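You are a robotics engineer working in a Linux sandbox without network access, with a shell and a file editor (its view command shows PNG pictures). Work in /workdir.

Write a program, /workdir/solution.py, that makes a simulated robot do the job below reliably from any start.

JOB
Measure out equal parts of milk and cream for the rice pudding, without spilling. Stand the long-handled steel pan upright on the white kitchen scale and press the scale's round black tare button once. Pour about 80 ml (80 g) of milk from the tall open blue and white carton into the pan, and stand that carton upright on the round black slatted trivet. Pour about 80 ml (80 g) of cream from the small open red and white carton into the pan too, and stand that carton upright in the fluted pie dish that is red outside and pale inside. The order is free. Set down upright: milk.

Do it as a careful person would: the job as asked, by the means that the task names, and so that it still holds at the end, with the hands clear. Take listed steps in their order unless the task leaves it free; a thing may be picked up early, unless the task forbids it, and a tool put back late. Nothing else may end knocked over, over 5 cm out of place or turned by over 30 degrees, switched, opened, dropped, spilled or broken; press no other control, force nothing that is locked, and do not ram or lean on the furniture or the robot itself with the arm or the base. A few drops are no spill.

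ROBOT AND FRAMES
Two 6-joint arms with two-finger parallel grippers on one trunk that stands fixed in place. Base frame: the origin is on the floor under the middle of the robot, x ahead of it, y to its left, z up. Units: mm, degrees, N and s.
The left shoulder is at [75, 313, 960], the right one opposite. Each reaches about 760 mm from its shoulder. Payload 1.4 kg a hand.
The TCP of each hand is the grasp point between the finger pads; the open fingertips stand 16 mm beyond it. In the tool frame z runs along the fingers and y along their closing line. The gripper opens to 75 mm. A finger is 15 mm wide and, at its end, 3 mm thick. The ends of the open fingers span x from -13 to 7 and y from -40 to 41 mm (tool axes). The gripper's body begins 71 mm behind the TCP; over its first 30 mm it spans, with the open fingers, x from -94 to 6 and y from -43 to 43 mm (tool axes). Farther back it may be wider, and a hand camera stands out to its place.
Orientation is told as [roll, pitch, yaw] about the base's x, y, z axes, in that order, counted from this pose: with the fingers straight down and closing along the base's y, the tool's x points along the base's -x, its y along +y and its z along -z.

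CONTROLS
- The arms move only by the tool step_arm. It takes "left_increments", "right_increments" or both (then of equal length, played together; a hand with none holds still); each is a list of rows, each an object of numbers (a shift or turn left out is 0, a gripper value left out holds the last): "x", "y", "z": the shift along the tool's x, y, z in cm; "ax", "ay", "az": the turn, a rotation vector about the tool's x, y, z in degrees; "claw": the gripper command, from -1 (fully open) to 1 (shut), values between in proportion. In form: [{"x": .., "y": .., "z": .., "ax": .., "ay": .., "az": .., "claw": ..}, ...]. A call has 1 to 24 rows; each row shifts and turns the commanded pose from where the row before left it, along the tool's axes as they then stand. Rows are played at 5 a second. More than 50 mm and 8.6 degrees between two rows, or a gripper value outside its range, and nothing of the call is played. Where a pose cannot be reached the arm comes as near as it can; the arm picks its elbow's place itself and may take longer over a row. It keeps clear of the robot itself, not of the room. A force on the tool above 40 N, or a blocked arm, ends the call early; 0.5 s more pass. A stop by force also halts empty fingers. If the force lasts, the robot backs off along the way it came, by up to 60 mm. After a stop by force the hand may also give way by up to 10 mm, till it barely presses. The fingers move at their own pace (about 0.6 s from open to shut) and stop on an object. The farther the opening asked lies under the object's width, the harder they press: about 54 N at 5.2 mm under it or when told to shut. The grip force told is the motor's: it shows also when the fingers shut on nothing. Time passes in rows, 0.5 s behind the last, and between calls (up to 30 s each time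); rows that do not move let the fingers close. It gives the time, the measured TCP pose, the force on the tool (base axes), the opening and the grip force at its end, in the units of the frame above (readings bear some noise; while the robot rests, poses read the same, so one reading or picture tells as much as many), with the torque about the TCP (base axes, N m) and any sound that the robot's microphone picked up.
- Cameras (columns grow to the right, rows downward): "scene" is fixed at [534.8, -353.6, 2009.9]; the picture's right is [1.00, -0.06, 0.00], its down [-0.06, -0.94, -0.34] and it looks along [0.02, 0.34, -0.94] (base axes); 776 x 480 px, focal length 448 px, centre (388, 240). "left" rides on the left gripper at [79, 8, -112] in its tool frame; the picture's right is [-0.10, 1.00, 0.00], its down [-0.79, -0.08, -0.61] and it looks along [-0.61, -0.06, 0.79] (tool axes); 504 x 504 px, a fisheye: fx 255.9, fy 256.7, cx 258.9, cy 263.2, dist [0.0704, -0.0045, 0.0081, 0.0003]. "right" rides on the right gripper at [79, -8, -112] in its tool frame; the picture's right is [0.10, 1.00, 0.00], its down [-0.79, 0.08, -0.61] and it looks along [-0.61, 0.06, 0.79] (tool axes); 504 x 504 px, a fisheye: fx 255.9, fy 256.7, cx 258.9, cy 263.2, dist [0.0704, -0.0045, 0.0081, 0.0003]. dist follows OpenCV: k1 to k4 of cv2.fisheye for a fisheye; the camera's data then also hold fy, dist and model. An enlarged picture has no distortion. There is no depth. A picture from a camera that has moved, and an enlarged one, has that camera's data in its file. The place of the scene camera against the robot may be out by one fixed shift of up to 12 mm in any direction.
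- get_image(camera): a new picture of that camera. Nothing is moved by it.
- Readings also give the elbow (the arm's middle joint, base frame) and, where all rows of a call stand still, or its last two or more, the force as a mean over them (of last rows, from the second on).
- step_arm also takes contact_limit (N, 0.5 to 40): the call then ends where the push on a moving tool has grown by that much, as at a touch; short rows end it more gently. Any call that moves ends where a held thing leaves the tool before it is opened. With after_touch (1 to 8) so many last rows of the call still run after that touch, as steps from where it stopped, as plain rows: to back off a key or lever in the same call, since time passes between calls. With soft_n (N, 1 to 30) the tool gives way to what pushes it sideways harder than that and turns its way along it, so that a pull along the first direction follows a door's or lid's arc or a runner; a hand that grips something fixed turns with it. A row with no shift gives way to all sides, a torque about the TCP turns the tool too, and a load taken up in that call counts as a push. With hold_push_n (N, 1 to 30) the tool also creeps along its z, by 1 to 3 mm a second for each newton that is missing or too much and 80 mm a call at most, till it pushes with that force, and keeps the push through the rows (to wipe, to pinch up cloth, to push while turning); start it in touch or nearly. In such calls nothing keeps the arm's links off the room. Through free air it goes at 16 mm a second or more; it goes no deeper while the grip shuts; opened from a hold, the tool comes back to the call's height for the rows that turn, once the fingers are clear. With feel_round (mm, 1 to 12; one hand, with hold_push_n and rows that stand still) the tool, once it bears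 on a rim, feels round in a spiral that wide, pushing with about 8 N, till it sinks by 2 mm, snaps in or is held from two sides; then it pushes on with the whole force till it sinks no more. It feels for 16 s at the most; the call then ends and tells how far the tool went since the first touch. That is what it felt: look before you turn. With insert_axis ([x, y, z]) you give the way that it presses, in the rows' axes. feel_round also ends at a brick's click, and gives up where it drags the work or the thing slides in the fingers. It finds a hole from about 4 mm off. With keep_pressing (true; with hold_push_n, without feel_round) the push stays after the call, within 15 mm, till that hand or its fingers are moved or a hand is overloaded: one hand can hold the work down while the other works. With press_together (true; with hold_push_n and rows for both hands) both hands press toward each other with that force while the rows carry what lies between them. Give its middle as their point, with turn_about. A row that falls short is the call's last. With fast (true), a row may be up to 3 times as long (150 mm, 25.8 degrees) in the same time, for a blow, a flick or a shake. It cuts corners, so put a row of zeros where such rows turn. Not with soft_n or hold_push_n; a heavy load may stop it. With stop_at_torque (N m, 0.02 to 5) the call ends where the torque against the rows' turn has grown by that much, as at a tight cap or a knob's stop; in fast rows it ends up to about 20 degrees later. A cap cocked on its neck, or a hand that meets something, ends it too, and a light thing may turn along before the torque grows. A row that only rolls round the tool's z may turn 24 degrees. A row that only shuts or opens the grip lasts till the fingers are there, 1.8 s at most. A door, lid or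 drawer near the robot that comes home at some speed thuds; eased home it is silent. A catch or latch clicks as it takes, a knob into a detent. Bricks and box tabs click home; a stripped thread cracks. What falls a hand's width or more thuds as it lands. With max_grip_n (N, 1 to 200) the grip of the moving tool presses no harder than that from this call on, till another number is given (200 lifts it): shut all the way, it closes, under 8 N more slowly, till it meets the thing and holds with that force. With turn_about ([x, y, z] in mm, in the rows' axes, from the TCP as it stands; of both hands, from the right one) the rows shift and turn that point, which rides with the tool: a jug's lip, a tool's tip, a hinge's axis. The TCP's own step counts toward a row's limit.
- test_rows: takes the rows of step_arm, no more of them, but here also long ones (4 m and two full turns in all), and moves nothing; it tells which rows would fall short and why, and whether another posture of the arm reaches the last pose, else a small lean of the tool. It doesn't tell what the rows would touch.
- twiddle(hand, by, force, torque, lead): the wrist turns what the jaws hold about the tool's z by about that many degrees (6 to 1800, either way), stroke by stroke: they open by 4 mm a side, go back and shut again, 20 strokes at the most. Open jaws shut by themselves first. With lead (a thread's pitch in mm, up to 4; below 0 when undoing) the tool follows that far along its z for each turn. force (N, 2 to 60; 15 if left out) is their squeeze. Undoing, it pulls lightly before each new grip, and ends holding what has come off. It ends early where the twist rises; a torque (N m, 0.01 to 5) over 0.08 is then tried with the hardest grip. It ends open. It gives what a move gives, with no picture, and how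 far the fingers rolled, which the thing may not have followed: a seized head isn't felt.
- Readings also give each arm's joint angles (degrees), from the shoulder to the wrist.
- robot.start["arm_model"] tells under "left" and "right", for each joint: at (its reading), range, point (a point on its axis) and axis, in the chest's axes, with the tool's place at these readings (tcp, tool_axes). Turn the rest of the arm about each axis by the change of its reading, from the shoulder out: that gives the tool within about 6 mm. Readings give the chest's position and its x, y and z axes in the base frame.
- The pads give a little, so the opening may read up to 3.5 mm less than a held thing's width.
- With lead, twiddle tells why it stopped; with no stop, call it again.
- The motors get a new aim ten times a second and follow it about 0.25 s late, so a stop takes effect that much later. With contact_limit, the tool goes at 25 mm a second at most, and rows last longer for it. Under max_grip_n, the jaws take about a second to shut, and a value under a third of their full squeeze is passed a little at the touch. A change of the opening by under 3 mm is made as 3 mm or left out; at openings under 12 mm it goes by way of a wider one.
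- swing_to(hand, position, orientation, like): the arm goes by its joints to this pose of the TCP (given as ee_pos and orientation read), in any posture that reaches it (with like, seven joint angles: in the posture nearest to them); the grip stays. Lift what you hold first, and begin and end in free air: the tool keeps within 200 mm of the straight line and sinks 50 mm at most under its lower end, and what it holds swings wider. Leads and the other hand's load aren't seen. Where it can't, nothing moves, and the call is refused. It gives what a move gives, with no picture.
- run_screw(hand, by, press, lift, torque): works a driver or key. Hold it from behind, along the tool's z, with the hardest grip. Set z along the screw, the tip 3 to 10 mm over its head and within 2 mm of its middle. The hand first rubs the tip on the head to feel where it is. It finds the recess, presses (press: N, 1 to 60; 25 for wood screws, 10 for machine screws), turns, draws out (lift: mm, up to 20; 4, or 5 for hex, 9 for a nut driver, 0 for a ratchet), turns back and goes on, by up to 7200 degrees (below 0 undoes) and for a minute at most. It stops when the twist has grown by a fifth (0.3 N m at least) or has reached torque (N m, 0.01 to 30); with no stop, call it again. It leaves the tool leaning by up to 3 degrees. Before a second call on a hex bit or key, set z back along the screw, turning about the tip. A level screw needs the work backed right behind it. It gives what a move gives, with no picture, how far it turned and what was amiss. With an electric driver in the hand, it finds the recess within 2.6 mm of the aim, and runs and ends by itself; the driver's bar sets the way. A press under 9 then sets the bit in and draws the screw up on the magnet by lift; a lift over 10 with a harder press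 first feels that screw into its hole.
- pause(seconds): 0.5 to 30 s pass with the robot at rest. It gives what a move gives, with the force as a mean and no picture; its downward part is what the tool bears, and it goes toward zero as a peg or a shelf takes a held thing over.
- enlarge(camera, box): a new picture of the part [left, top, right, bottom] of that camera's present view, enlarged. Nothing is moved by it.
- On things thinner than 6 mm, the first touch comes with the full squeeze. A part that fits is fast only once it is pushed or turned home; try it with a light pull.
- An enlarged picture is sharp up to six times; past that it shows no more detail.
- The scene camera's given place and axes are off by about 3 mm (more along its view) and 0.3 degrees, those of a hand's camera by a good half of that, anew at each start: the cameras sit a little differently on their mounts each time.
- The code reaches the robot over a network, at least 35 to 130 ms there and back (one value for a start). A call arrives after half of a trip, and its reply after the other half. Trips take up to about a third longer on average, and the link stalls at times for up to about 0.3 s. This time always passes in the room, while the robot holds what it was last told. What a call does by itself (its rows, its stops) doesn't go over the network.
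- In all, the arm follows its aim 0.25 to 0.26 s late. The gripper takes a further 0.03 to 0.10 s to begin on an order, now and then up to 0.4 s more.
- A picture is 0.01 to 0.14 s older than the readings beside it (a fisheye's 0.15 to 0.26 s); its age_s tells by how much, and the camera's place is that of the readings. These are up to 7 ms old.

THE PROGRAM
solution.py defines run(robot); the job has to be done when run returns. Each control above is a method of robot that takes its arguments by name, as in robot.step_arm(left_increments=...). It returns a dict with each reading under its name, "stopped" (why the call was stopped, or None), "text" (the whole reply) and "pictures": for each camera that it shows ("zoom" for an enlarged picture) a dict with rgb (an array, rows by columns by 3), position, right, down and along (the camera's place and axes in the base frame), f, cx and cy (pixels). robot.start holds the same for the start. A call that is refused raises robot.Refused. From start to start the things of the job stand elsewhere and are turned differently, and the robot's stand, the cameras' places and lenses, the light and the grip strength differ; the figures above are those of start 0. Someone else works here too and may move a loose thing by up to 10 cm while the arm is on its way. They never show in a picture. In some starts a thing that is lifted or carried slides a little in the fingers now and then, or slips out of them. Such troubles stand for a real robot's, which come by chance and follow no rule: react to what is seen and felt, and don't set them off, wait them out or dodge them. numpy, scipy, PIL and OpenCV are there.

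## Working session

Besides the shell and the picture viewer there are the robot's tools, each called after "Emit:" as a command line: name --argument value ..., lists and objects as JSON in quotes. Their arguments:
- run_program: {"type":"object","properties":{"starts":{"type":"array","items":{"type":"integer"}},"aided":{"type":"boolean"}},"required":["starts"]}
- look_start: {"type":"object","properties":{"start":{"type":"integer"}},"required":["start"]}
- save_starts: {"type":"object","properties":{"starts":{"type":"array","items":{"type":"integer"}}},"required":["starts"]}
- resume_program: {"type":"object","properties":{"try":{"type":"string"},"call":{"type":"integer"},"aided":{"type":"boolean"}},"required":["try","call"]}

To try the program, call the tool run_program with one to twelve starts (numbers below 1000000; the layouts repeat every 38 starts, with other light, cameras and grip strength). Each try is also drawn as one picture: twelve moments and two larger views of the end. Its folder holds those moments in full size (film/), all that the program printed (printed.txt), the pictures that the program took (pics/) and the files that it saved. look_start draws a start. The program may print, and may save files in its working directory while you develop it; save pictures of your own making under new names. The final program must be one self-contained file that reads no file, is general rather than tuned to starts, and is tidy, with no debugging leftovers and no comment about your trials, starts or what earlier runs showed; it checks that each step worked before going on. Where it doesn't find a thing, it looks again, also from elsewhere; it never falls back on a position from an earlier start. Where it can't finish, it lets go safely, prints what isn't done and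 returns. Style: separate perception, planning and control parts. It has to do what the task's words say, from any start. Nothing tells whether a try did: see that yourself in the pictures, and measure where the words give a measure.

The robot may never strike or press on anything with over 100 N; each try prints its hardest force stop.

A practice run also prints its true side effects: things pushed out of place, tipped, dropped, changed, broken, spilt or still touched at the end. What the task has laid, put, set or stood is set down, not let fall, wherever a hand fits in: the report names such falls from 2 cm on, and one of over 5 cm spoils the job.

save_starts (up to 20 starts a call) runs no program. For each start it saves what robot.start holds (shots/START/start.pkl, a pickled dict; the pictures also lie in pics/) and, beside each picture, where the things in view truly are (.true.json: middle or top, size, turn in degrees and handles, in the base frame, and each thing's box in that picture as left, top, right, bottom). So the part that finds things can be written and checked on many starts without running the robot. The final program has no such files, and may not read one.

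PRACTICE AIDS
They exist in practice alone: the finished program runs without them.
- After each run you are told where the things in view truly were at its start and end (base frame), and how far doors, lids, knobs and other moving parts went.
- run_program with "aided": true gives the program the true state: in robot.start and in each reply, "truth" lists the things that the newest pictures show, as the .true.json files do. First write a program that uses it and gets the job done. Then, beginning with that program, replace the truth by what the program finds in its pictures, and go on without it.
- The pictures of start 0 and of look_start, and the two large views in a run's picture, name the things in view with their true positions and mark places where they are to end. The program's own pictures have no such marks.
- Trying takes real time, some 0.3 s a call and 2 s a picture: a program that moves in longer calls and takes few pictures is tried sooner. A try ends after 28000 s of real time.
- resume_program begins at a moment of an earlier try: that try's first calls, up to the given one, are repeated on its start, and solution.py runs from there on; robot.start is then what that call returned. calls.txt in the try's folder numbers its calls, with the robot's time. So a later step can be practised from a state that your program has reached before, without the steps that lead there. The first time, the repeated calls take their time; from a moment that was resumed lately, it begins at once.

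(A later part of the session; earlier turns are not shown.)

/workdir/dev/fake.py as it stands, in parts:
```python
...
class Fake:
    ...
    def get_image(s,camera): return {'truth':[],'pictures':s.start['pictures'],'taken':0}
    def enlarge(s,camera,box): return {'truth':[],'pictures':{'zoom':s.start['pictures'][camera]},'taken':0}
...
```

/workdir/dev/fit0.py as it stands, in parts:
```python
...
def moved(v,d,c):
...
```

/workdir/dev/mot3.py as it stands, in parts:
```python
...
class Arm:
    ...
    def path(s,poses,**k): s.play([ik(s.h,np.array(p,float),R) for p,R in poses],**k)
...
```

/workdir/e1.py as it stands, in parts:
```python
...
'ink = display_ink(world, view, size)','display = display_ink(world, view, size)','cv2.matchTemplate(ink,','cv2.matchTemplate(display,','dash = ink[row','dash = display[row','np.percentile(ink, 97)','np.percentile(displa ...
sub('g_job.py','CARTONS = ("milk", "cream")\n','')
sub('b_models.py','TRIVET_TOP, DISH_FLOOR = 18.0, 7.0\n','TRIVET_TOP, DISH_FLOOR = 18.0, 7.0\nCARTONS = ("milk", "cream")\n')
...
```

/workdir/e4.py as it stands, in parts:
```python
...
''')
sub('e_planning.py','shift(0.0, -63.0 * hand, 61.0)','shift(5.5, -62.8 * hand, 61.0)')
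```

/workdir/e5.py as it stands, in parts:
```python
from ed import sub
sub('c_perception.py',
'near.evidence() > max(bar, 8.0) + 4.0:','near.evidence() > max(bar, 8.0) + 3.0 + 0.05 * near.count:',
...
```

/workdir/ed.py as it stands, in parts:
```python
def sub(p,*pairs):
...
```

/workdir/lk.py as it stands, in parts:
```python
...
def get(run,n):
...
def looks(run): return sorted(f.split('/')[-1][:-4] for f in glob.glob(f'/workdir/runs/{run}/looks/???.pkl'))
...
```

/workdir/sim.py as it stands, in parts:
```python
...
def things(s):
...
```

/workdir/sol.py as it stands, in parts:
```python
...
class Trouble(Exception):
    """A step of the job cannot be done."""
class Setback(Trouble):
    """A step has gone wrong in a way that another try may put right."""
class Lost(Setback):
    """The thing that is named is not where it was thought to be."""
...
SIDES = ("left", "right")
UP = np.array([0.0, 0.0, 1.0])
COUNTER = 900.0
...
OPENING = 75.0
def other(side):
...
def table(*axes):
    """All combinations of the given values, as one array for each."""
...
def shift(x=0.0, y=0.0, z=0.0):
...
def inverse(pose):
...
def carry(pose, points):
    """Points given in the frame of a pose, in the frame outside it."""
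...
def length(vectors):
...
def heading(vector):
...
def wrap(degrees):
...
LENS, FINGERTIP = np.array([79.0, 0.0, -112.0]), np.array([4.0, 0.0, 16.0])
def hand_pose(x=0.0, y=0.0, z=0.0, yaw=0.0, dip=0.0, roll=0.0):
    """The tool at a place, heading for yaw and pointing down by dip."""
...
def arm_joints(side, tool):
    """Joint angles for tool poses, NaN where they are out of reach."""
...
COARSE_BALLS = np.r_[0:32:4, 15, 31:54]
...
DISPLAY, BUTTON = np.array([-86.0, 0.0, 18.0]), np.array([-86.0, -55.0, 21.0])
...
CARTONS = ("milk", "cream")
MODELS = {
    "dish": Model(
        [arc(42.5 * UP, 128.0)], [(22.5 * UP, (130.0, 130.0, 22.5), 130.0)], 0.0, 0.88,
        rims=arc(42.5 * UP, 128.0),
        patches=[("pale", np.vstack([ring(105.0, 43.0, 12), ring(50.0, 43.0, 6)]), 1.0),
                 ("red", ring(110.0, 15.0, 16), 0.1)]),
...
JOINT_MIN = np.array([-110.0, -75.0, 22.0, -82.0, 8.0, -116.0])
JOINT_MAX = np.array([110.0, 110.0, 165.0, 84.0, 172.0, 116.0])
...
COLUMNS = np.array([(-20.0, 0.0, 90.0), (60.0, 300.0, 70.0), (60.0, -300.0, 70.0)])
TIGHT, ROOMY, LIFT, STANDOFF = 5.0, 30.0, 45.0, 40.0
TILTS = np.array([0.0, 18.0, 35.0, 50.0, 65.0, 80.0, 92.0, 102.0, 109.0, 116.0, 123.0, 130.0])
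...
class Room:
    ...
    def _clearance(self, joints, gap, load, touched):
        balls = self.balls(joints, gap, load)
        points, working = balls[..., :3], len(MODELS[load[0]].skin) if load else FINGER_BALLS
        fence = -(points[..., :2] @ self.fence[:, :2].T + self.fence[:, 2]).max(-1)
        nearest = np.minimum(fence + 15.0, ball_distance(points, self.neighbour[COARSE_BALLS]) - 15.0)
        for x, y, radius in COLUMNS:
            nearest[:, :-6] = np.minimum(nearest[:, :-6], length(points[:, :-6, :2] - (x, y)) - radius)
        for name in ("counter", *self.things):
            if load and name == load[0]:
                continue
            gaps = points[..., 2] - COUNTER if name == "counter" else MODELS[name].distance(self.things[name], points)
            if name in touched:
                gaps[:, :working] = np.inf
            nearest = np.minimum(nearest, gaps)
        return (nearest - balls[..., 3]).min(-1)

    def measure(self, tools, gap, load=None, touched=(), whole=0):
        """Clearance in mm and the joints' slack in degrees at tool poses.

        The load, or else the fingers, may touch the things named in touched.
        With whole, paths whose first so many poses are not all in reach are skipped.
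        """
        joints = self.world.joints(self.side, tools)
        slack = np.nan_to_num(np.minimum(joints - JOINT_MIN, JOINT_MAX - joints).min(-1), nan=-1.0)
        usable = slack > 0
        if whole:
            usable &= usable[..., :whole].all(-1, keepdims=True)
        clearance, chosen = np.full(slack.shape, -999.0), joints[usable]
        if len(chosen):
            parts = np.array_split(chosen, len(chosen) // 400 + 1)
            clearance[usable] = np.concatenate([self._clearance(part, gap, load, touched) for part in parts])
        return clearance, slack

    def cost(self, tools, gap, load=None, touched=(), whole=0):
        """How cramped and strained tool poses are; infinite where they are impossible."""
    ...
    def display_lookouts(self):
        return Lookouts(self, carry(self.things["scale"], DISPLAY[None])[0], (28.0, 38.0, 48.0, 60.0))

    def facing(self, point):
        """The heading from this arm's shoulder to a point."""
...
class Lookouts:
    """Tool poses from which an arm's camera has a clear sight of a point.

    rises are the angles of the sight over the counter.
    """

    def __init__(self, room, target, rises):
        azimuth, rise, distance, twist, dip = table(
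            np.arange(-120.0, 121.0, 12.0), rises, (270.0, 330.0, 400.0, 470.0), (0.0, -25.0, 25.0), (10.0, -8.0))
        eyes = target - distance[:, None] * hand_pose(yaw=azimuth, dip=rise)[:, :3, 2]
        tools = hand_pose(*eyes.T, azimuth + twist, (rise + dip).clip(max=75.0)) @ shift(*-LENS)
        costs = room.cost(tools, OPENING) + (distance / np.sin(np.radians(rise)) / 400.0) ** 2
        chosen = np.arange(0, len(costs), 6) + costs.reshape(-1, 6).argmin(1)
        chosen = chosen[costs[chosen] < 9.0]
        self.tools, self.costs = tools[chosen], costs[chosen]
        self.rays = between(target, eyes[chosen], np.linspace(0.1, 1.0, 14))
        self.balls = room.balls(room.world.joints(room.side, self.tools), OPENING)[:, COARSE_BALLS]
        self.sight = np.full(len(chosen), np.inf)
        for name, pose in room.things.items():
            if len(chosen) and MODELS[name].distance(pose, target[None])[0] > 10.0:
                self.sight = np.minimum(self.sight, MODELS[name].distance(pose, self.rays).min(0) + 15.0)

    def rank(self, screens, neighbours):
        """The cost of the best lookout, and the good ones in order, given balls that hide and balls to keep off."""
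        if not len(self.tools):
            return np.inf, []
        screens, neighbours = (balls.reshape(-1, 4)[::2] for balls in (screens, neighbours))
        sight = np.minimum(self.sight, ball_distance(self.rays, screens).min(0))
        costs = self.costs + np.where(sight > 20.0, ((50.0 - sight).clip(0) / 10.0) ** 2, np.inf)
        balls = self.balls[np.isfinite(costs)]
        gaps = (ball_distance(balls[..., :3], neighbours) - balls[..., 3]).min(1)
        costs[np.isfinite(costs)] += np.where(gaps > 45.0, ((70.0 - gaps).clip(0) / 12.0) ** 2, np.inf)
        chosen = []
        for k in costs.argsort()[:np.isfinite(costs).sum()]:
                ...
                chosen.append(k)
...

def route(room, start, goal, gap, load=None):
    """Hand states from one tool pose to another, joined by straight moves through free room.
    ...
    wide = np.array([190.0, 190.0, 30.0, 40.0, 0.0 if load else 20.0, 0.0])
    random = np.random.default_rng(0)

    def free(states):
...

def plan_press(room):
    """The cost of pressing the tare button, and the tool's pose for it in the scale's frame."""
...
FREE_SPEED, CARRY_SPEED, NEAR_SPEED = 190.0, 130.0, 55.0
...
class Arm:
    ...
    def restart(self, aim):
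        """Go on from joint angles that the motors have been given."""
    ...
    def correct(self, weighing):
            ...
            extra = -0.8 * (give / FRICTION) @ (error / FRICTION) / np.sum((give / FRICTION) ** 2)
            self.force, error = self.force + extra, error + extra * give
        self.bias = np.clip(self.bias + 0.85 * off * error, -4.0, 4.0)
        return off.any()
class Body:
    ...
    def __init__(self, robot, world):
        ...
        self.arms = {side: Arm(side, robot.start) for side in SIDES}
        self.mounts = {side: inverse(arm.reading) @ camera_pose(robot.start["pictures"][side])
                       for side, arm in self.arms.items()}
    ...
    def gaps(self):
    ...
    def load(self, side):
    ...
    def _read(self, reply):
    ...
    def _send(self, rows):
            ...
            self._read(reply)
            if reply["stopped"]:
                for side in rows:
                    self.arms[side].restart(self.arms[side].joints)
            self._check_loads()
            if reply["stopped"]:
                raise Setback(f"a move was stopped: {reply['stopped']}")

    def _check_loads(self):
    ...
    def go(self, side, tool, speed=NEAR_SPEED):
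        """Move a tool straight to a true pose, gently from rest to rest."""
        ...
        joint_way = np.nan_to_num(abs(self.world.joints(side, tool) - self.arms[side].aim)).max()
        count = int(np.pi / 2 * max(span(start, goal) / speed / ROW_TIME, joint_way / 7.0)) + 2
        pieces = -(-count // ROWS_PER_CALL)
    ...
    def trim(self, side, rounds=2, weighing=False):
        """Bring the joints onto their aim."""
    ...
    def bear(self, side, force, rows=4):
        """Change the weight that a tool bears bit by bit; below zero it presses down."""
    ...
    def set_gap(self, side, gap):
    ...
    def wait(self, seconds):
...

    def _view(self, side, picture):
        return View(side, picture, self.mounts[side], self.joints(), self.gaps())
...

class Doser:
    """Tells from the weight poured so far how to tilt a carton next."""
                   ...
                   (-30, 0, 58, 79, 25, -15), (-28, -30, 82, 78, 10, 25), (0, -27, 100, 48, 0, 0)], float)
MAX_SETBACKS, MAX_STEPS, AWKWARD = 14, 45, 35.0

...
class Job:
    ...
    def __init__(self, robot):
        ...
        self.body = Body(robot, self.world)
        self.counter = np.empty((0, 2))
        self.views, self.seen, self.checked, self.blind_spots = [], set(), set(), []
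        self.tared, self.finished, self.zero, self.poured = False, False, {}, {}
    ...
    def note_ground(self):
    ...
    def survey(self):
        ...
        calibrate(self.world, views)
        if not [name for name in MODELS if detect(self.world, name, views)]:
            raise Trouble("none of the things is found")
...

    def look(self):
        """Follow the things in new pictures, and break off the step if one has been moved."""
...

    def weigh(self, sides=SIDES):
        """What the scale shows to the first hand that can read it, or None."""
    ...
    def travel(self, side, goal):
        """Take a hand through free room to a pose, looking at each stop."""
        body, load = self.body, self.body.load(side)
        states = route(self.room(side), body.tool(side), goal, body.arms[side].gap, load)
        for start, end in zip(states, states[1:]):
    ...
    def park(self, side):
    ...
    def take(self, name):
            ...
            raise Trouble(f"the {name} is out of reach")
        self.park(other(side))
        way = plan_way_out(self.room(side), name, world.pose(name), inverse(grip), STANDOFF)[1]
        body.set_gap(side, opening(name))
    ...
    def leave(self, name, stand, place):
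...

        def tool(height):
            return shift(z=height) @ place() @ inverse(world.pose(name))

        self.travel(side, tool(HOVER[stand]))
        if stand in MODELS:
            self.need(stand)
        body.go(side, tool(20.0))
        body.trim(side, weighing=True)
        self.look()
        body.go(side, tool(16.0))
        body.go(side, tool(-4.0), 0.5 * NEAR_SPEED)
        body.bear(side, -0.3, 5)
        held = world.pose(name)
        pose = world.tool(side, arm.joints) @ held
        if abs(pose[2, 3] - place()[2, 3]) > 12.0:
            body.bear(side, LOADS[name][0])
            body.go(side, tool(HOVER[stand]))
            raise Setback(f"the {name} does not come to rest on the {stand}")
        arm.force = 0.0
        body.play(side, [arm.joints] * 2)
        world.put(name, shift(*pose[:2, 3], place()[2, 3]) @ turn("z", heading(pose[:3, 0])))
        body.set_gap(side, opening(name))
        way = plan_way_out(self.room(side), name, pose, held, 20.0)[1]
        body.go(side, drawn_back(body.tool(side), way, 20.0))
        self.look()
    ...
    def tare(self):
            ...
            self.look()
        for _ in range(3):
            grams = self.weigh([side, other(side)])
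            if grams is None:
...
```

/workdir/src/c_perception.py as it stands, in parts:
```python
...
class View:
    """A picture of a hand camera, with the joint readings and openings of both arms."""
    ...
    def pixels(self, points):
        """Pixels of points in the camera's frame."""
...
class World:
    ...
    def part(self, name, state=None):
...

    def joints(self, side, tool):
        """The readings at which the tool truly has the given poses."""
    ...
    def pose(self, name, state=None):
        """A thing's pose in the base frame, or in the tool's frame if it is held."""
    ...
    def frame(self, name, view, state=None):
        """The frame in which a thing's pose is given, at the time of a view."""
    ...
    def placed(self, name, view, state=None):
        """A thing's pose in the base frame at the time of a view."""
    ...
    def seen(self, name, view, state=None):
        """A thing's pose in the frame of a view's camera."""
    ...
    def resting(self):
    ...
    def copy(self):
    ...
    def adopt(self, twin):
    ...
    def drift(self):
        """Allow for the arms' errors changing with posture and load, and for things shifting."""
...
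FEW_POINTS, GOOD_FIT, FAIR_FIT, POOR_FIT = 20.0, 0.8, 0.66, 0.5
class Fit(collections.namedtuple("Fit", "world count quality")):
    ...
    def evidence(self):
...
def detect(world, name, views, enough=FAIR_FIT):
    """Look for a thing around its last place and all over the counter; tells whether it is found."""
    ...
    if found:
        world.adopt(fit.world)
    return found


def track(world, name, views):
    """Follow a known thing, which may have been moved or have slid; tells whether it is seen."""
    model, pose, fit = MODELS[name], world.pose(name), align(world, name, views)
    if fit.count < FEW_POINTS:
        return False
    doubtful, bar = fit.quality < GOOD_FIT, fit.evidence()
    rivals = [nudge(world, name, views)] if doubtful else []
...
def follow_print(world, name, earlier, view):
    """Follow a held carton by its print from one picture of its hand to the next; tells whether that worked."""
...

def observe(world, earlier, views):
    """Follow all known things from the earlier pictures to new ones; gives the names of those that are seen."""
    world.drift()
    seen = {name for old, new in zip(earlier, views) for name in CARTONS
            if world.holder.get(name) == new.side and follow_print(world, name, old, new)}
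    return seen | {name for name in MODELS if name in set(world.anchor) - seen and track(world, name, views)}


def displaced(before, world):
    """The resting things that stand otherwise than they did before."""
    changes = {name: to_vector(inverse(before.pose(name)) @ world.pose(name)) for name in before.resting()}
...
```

```bash
cd /workdir && cat > e6.py <<'EOF'
from ed import sub
sub('c_perception.py',
'''    """Follow a known thing, which may have been moved or have slid; tells whether it is seen."""
''','''    """Follow a known thing, which may have been moved or have slid.

    Gives True if it is seen, False if its place is in plain view and empty, and else None.
    """
''',
'''    if fit.count < FEW_POINTS:
        return False
''','''    if fit.count < FEW_POINTS:
        return None
''',
'''        world.adopt(fit.world)
    return fit.quality > FAIR_FIT
''','''        world.adopt(fit.world)
        return True
    return False if fit.evidence() < -16.0 else None
''',
('def observe(','def displaced('),
'''def observe(world, earlier, views):
    """Follow the known things from earlier pictures to new ones; gives those that are seen and those that are gone."""
    world.drift()
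    signs = {name: True for old, new in zip(earlier, views) for name in CARTONS
             if world.holder.get(name) == new.side and follow_print(world, name, old, new)}
    signs.update({name: track(world, name, views) for name in MODELS if name in set(world.anchor) - set(signs)})
    return {name for name in signs if signs[name]}, [name for name in world.resting() if signs[name] is False]


''')
sub('e_planning.py',
'self.neighbour[COARSE_BALLS]) - 15.0)','self.neighbour[COARSE_BALLS]) - ELBOW_ROOM)',
'TIGHT, ROOMY, LIFT, STANDOFF = 5.0, 30.0, 45.0, 40.0','TIGHT, ROOMY, ELBOW_ROOM, LIFT, STANDOFF = 5.0, 30.0, 32.0, 45.0, 40.0',
'''        slack = np.nan_to_num(np.minimum(joints - JOINT_MIN, JOINT_MAX - joints).min(-1), nan=-1.0)
''','''        stretch = arm_joints(self.side, tools)[..., 2] - JOINT_MIN[2] + 3.0
        slack = np.minimum(np.minimum(joints - JOINT_MIN, JOINT_MAX - joints).min(-1), stretch)
        slack = np.nan_to_num(slack, nan=-1.0)
''' if 0 else '''        slack = np.nan_to_num(np.minimum(joints - JOINT_MIN, JOINT_MAX - joints).min(-1), nan=-1.0)
''',
'(28.0, 38.0, 48.0, 60.0))','(28.0, 38.0, 48.0, 60.0), (10.0, -8.0))',
'    rises are the angles of the sight over the counter.\n','    rises are the angles of the sight over the counter, and the tool points lower by one of two dips.\n',
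'def __init__(self, room, target, rises):','def __init__(self, room, target, rises, dips):',
'(0.0, -25.0, 25.0), (10.0, -8.0))','(0.0, -25.0, 25.0), dips)',
'np.where(gaps > 45.0, ((70.0 - gaps).clip(0) / 12.0) ** 2, np.inf)','np.where(gaps > 50.0, ((75.0 - gaps).clip(0) / 12.0) ** 2, np.inf)',
'def route(room, start, goal, gap, load=None):','def route(room, start, goal, gap, load, random):',
'    random = np.random.default_rng(0)\n','',
('def plan_press(',''),
'''def over_button(scale, press, heights):
    """Tool poses over the tare button: straight up at first, then back along the fingers."""
    return shift(z=np.minimum(heights, 14.0)) @ scale @ press @ shift(z=np.minimum(14.0 - heights, 0.0))


def plan_press(room):
    """The cost of pressing the tare button, and the tool's pose for it in the scale's frame."""
    scale = room.things["scale"]
    yaw, dip = table(np.arange(-90.0, 91.0, 10.0), (32.0, 40.0, 48.0, 55.0, 62.0))
    poses = hand_pose(*BUTTON, yaw, dip) @ shift(*-FINGERTIP)
    tools = over_button(scale, poses[:, None], np.array([0.0, 14.0, 40.0, 80.0]))
    costs = room.cost(tools, 0.0, None, ("counter", "scale")).max(1) + ((dip - 55.0) / 10.0) ** 2
    costs += (wrap(yaw + heading(scale[:3, 0]) - room.facing(scale[:3, 3])) / 30.0) ** 2
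    return costs.min(), poses[costs.argmin()]
''')
sub('f_control.py',
'''            self.force, error = self.force + extra, error + extra * give
''','''            extra = np.clip(extra, -1.5, 1.5)
            self.force, error = self.force + extra, error + extra * give
''',
('        self.mounts = {side','    def joints('),
'''        self.lenses = {side: self._view(side, robot.start, side) for side in SIDES}

''',
'''            if reply["stopped"]:
                for side in rows:
                    self.arms[side].restart(self.arms[side].joints)
            self._check_loads()
            if reply["stopped"]:
                raise Setback(f"a move was stopped: {reply['stopped']}")
''','''            stopped = reply["stopped"] or ("out of reach" in reply["text"] and "it is out of reach")
            if stopped:
                for side in rows:
                    self.arms[side].restart(self.arms[side].joints)
            self._check_loads()
            if stopped:
                raise Setback(f"a move was stopped: {stopped}")
''',
'joint_way / 7.0','joint_way / 5.5',
('    def _view(self','class Doser'),
'''    def _view(self, side, reply, picture):
        self._read(reply)
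        return View(side, reply["pictures"][picture], self.joints(), self.gaps())

    def views(self):
        """A picture from each hand, taken once the arms are still."""
        for _ in range(5):
            before = self.joints()
            self.wait(0.5)
            if all(abs(joints - before[side]).max() < 0.25 for side, joints in self.joints().items()):
                break
        self.lenses = {side: self._view(side, self.robot.get_image(camera=side), side) for side in SIDES}
        return list(self.lenses.values())

    def close_up(self, side, point, radius):
        """An enlarged picture of a ball around a point, or None if it lies outside the camera's view."""
        lens = self.lenses[side]
        inside = carry(inverse(self.world.tool(side, self.arms[side].joints) @ lens.mount), point[None])
        if inside[0, 2] < 0.6 * length(inside[0]):
            return None
        half = np.clip(1.2 * radius * lens.focus[0] / length(inside[0]), 42.0, 110.0)
        box = (lens.pixels(inside)[0] + [[-half], [half]]).clip(0, len(lens.rgb)).ravel()
        return self._view(side, self.robot.enlarge(camera=side, box=[int(edge) for edge in box]), "zoom")


''')
sub('g_job.py',
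'MAX_SETBACKS, MAX_STEPS, AWKWARD = 14, 45, 35.0','MAX_SETBACKS, MAX_STEPS, AWKWARD = 20, 60, 35.0',
'        self.counter = np.empty((0, 2))\n','        self.counter, self.random = np.empty((0, 2)), np.random.default_rng(0)\n',
'detect(self.world, name, views)]:','detect(self.world, name, views, POOR_FIT)]:',
('    def look(self):','    def weigh('),
'''    def place(self, name):
        """Where the foot of a thing is."""
        return self.world.placed(name, self.views[0])[:3, 3]

    def look(self, closely=None):
        """Follow the things in new pictures, and break off the step if two looks agree that one has been moved."""
        world, body, before, earlier, suspects = self.world, self.body, self.world.copy(), self.views, []
        for _ in range(2):
            if suspects:
                world.adopt(before)
                body.wait(2.0)
            self.views = body.views()
            close_ups = [body.close_up(side, self.place(closely) + 30.0 * UP, 150.0) for side in SIDES if closely]
            self.seen, gone = observe(world, earlier, self.views + [view for view in close_ups if view])
            suspects = displaced(before, world) + gone + [name for name in suspects if name not in self.seen]
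            if not suspects:
                return
        self.note_ground()
        raise Lost(suspects[0])

    def need(self, name):
        """Make sure that a thing is where it is thought to be."""
        if name not in self.seen | self.checked:
            self.body.wait(1.5)
            self.look(closely=name)
            if name not in self.seen:
                raise Lost(name)

    def find(self, name):
        """Look at a thing from several places with a free hand, and if need be all over the counter."""
        world, views = self.world, []
        self.look()
        places = [self.place(name)] if name in world.anchor else []
        for place in places + [np.array([560.0, y, COUNTER]) for y in (280.0, -280.0, 0.0)]:
            room = min((self.room(side) for side in SIDES if not self.body.load(side)),
                       key=lambda room: abs(room.facing(place)))
            lookouts = Lookouts(room, place + 30.0 * UP, (30.0, 42.0, 55.0), (25.0, 12.0))
            for tool in lookouts.rank(room.neighbour, room.neighbour)[1][:3]:
                self.body.set_gap(room.side, OPENING)
                self.travel(room.side, tool)
                views = views[-6:] + self.views
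                if len(views) > 2 and name not in world.holder and detect(world, name, views):
                    self.seen.add(name)
                    break
            if name in self.seen:
                self.checked.add(name)
                return self.note_ground()
        raise Trouble(f"the {name} is not found standing upright")

''',
'goal, body.arms[side].gap, load)','goal, body.arms[side].gap, load, self.random)',
('        self.park(other(side))\n        body.set_gap(side, 0.0)','        for _ in range(3):\n            grams = self.weigh'),
'''
        def tool(height):
            return over_button(world.pose("scale"), press, height)

        self.park(other(side))
        body.set_gap(side, 0.0)
        self.travel(side, tool(80.0))
        if self.weigh([side, other(side)]) != 0:
            self.need("scale")
            for height in (35.0, 14.0):
                body.go(side, tool(height))
                body.trim(side)
                self.look()
            self.need("scale")
            body.arms[side].point = FINGERTIP
            body.go(side, tool(8.0))
            body.go(side, tool(-3.0), 0.5 * NEAR_SPEED)
            body.bear(side, -3.5, 4)
            body.bear(side, 0.0, 3)
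            body.go(side, tool(14.0))
            body.go(side, tool(80.0))
            body.wait(3.0)
            self.look()
''')
EOF
python e6.py && ./build.sh && python - <<'EOF'
import pickle,numpy as np
st,log=pickle.load(open('/workdir/runs/013_start0/log.pkl','rb'))
print([k for k in log[0][2] if k!='truth'])
from sol import *
import sys;sys.path.insert(0,'/workdir/dev')
from lk import *
import glob
for run in ['015_start%d'%s for s in (7,25,30,4,0,16)]:
    out=[]
    for k in looks(run)[7:]:
        import bed
        w,V,T=bed.get(run,k)
        for h in SIDES:
            q=V[0].joints[h];t=arm_joints(h,w.tool(h,q))
            if min(q[2],np.nan_to_num(t[2]))<42 and (not out or out[-1][2:]!=(round(q[2]),round(np.nan_to_num(t[2])))): out.append((k,h[0],round(q[2]),round(np.nan_to_num(t[2]))))
    print(run,w.part('left')[6:9],w.part('right')[6:9],' '.join('%s%s:%d/%d'%o for o in out))
EOF
```

```text
['stopped', 'text', 'taken', 'pictures']
015_start7 [5.5 1.6 6.2] [-11.7  -2.2   3.1] 075l:45/41 081l:44/40 091l:22/0
015_start25 [-9.9  4.7  5.4] [-4.7 -2.   8.5] 098l:34/42 371r:39/39 507r:35/37
015_start30 [10.4 -0.9  7.9] [-16.7   1.6   2.8] 035l:43/30 040l:49/39 074l:40/28 082l:41/26 088l:45/35 097l:31/0 116r:28/43
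015_start4 [-12.9  -1.3   5.4] [-4.5  2.5  4. ] 172l:36/42 181l:35/42 187l:41/47 290l:38/45 362l:38/39
015_start0 [15.5 -1.3 -7.5] [-14.    1.6   3.9] 202l:46/41 214r:39/44
015_start16 [ 8.7  0.7 -3.7] [-11.   -0.7   4. ] 162l:32/29 166l:38/36
```

```bash
cd /workdir && ls && wc -l src/* && cat build.sh
```

```text
__pycache__
bed.py
build.sh
cam1.py
cam2.py
cam3.py
cam4.py
cam5.py
cam6.py
cam7.py
cam8.py
cmdoff.py
crop.py
crop2.py
dev
devsol.py
dry.py
e1.py
e2.py
e3.py
e4.py
e5.py
e6.py
ed.py
err1.py
est.py
feas.py
fr.py
k0.py
lg.sh
lk.py
meas.py
mon.sh
mont.py
moves.py
o0.txt
o1.txt
ocr0.py
ocr1.py
ocr2.py
off.py
osc.py
pics
plan0.py
plan1.py
plan2.py
runs
sfm0.py
sfm1.py
sfm2.py
shape.py
shots
sim.py
sol.py
solution.py
src
src_015
start0
summ.py
t1.py
t10.py
t11.py
t12.py
t2.py
t3.py
t4.py
t5.py
t6.py
t7.py
t7b.py
t8.py
t9.py
v
  190 src/a_geometry.py
  153 src/b_models.py
  526 src/c_perception.py
   57 src/d_display.py
  394 src/e_planning.py
  238 src/f_control.py
  406 src/g_job.py
 1964 total
#!/bin/bash
cd /workdir; cat src/[a-z]_*.py > sol.py
```

```bash
cd /workdir && cat src/f_control.py
```

```text
# ---------------------------------------------------------------------------
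# Control
# ---------------------------------------------------------------------------

STIFFNESS = np.array([80.0, 80.0, 80.0, 10.0, 10.0, 10.0])
FRICTION = np.array([0.2, 0.7, 0.55, 0.35, 0.25, 0.3])
FINGERS_DOWN = turn("y", 180.0)
ROW_TIME, ROWS_PER_CALL = 0.2, 24
FREE_SPEED, CARRY_SPEED, NEAR_SPEED = 190.0, 130.0, 55.0


def eased(count):
    return (1.0 - np.cos(np.pi * np.arange(1, count + 1) / count)) / 2


class Arm:
    """Turns joint aims into rows, making up for the joints' friction and give.

    force is the weight that the tool is to bear, acting at point in its frame.
    """

    def __init__(self, side, reply):
        self.side, self.claw, self.force, self.point = side, -1.0, 0.0, np.zeros(3)
        self.read(reply)
        self.restart(self.joints)

    def read(self, reply):
        roll, pitch, yaw = reply[self.side + "_orientation"]
        attitude = turn("z", yaw) @ turn("y", pitch) @ turn("x", roll) @ FINGERS_DOWN
        self.reading = shift(*reply[self.side + "_ee_pos"]) @ attitude
        self.joints = np.delete(reply[self.side + "_joint angles"], 2)
        self.gap = reply[self.side + "_finger_gap"]

    def restart(self, aim):
        """Go on from joint angles that the motors have been given."""
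        self.command, self.aim, self.bias, self.sense = arm_frames(self.side, aim)[-1], aim, np.zeros(6), np.zeros(6)

    def give(self, joints):
        """The degrees by which the joints give under each newton of weight."""
        nudged = arm_frames(self.side, joints + 0.01 * np.eye(7, 6))[-1]
        heights = carry(nudged, self.point[None])[:, 0, 2] / 1000.0
        return np.degrees((heights[6] - heights[:6]) / np.radians(0.01) / STIFFNESS)

    def rows(self, aim):
        """The rows that lead to the next aim."""
        self.sense = np.where(abs(aim - self.aim) > 0.03, np.sign(aim - self.aim), self.sense)
        self.aim, rows = aim, []
        goal = arm_frames(self.side, aim + self.bias + self.sense * FRICTION - self.force * self.give(aim))[-1]
        step = to_vector(inverse(self.command) @ goal)
        for left in range(int(max(length(step[:3]) / 47.0, length(step[3:]) / 8.3)) + 1, 0, -1):
            step = to_vector(inverse(self.command) @ goal) / left
            self.command = self.command @ to_pose(step)
            values = (*step[:3] / 10.0, *step[3:], self.claw)
            rows.append(dict(zip(("x", "y", "z", "ax", "ay", "az", "claw"), map(float, values))))
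        return rows

    def correct(self, weighing):
        """Take up what the joints are off their aim; tells whether there was anything to take up."""
        error = self.aim - self.joints
        off = abs(error) > 0.16
        self.sense = np.where(off, np.sign(error), self.sense)
        if weighing:
            give = self.give(self.aim)
            extra = -0.8 * (give / FRICTION) @ (error / FRICTION) / np.sum((give / FRICTION) ** 2)
            extra = np.clip(extra, -1.5, 1.5)
            self.force, error = self.force + extra, error + extra * give
        self.bias = np.clip(self.bias + 0.85 * off * error, -4.0, 4.0)
        return off.any()


class Body:
    """Moves the arms to true poses, takes the pictures and notices when a load is lost."""

    def __init__(self, robot, world):
        self.robot, self.world, self.time = robot, world, robot.start["time"]
        self.arms = {side: Arm(side, robot.start) for side in SIDES}
        self.lenses = {side: self._view(side, robot.start, side) for side in SIDES}

    def joints(self):
        return {side: arm.joints for side, arm in self.arms.items()}

    def gaps(self):
        return {side: arm.gap for side, arm in self.arms.items()}

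    def tool(self, side):
        """The true pose that a tool is aimed at."""
        return self.world.tool(side, self.arms[side].aim)

    def load(self, side):
        return next(((name, self.world.pose(name)) for name, holder in self.world.holder.items() if holder == side), None)

    def holds(self, side, name):
        return abs(self.arms[side].gap - MODELS[name].width) < 4.5

    def _read(self, reply):
        self.time = reply["time"]
        for arm in self.arms.values():
            arm.read(reply)

    def _send(self, rows):
        count = max(map(len, rows.values()))
        for first in range(0, count, ROWS_PER_CALL):
            reply = self.robot.step_arm(**{side + "_increments": (part + [{}] * count)[first:count][:ROWS_PER_CALL]
                                           for side, part in rows.items()})
            self._read(reply)
            stopped = reply["stopped"] or ("out of reach" in reply["text"] and "it is out of reach")
            if stopped:
                for side in rows:
                    self.arms[side].restart(self.arms[side].joints)
            self._check_loads()
            if stopped:
                raise Setback(f"a move was stopped: {stopped}")

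    def _check_loads(self):
        for name, side in list(self.world.holder.items()):
            if not self.holds(side, name):
                pose = self.world.tool(side, self.arms[side].joints) @ self.world.pose(name)
                self.world.put(name, shift(*pose[:2, 3], COUNTER) @ turn("z", heading(pose[:3, 0])))
                self.arms[side].force = 0.0
                raise Lost(name)

    def play(self, side, aims):
        self._send({side: [row for aim in aims for row in self.arms[side].rows(aim)]})

    def home(self, side, joints):
        """Move an arm to joint angles by an absolute command, from which the rows then count exactly."""
        tool = arm_frames(side, joints)[-1]
        attitude = Rotation.from_matrix((tool @ FINGERS_DOWN)[:3, :3]).as_euler("xyz", degrees=True)
        self._read(self.robot.swing_to(hand=side, position=tool[:3, 3].tolist(), orientation=attitude.tolist(),
                                       like=np.insert(joints, 2, 0.0).tolist()))
        self.arms[side].restart(joints)

    def swing(self, goals):
        """Move both arms by their joints."""
        count = int(max(abs(goals[side] - self.arms[side].aim).max() for side in SIDES) / 3.4) + 3
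        self._send({side: [row for aim in between(arm.aim, goals[side], eased(count)) for row in arm.rows(aim)]
                    for side, arm in self.arms.items()})

    def follow(self, side, tools):
        """Take a tool through true poses, one for each row."""
        aims = self.world.joints(side, tools)
        if not ((aims > JOINT_MIN - 4.0) & (aims < JOINT_MAX + 3.0)).all():
            raise Setback(f"a pose is out of the {side} arm's reach")
        self.play(side, aims)

    def go(self, side, tool, speed=NEAR_SPEED):
        """Move a tool straight to a true pose, gently from rest to rest."""
        start, goal = hand_state(self.tool(side)), hand_state(tool)
        joint_way = np.nan_to_num(abs(self.world.joints(side, tool) - self.arms[side].aim)).max()
        count = int(np.pi / 2 * max(span(start, goal) / speed / ROW_TIME, joint_way / 5.5)) + 2
        pieces = -(-count // ROWS_PER_CALL)
        for piece in range(pieces):
            self.follow(side, hand_pose(*between(start, goal, (piece + eased(count // pieces)) / pieces).T))

    def trim(self, side, rounds=2, weighing=False):
        """Bring the joints onto their aim."""
        arm = self.arms[side]
        for _ in range(rounds):
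            if arm.correct(weighing):
                self.play(side, [arm.aim] * 2)

    def bear(self, side, force, rows=4):
        """Change the weight that a tool bears bit by bit; below zero it presses down."""
        arm, steps = self.arms[side], []
        for arm.force in np.linspace(arm.force, force, rows + 1)[1:]:
            steps += arm.rows(arm.aim)
        self._send({side: steps})

    def set_gap(self, side, gap):
        arm = self.arms[side]
        claw = 1.0 - 2.0 * gap / OPENING
        if claw != arm.claw:
            arm.claw = claw
            self.play(side, [arm.aim] * 5)

    def wait(self, seconds):
        self._read(self.robot.pause(seconds=seconds))
        self._check_loads()

    def _view(self, side, reply, picture):
        self._read(reply)
        return View(side, reply["pictures"][picture], self.joints(), self.gaps())

    def views(self):
        """A picture from each hand, taken once the arms are still."""
        for _ in range(5):
            before = self.joints()
            self.wait(0.5)
            if all(abs(joints - before[side]).max() < 0.25 for side, joints in self.joints().items()):
                break
        self.lenses = {side: self._view(side, self.robot.get_image(camera=side), side) for side in SIDES}
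        return list(self.lenses.values())

    def close_up(self, side, point, radius):
        """An enlarged picture of a ball around a point, or None if it lies outside the camera's view."""
        lens = self.lenses[side]
        inside = carry(inverse(self.world.tool(side, self.arms[side].joints) @ lens.mount), point[None])
        if inside[0, 2] < 0.6 * length(inside[0]):
            return None
        half = np.clip(1.2 * radius * lens.focus[0] / length(inside[0]), 42.0, 110.0)
        box = (lens.pixels(inside)[0] + [[-half], [half]]).clip(0, len(lens.rgb)).ravel()
        return self._view(side, self.robot.enlarge(camera=side, box=[int(edge) for edge in box]), "zoom")


class Doser:
    """Tells from the weight poured so far how to tilt a carton next."""

    UNSETTLED = 7.0  # grams that the display only shows once the liquid has come to rest

    def __init__(self, model, portion, grams, time):
        self.model, self.goal, self.grams, self.time = model, portion - self.UNSETTLED, grams, time
        self.first, self.rate, self.flowing = grams, 0.0, False

    def note(self, grams, time):
        self.rate += 0.7 * (max(grams - self.grams, 0.0) / (time - self.time) - self.rate)
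        self.grams, self.time = grams, time
        self.flowing |= abs(grams - self.first) >= 2.0

    def enough(self):
        return self.flowing and self.grams + 0.9 * self.rate >= self.goal

    def surface(self, tilt):
        """The length of the liquid's surface when it is level with the lip."""
        depth = self.model.width if tilt < 90.0 else self.model.width / 2 - self.model.lip[0]
        return min(self.model.height, depth / max(abs(np.cos(np.radians(tilt))), 1e-3))

    def degrees(self, tilt, head):
        """The change of tilt that raises the liquid at the lip by so many mm."""
        return np.degrees(2.0 * head / self.surface(tilt))

    def step(self, tilt):
        if not self.flowing:
            return min(self.degrees(tilt, 2.5 if self.goal - self.grams > 35.0 else 0.8), 3.5)
        wanted = np.clip((self.goal - self.grams) / 3.5, 2.0, 6.0)
        sinking = 1000.0 * wanted / (self.model.width * self.surface(tilt))
        return np.clip(self.degrees(tilt, 0.8 * sinking + 0.2 * (wanted - self.rate)), -3.0, 2.0)
```

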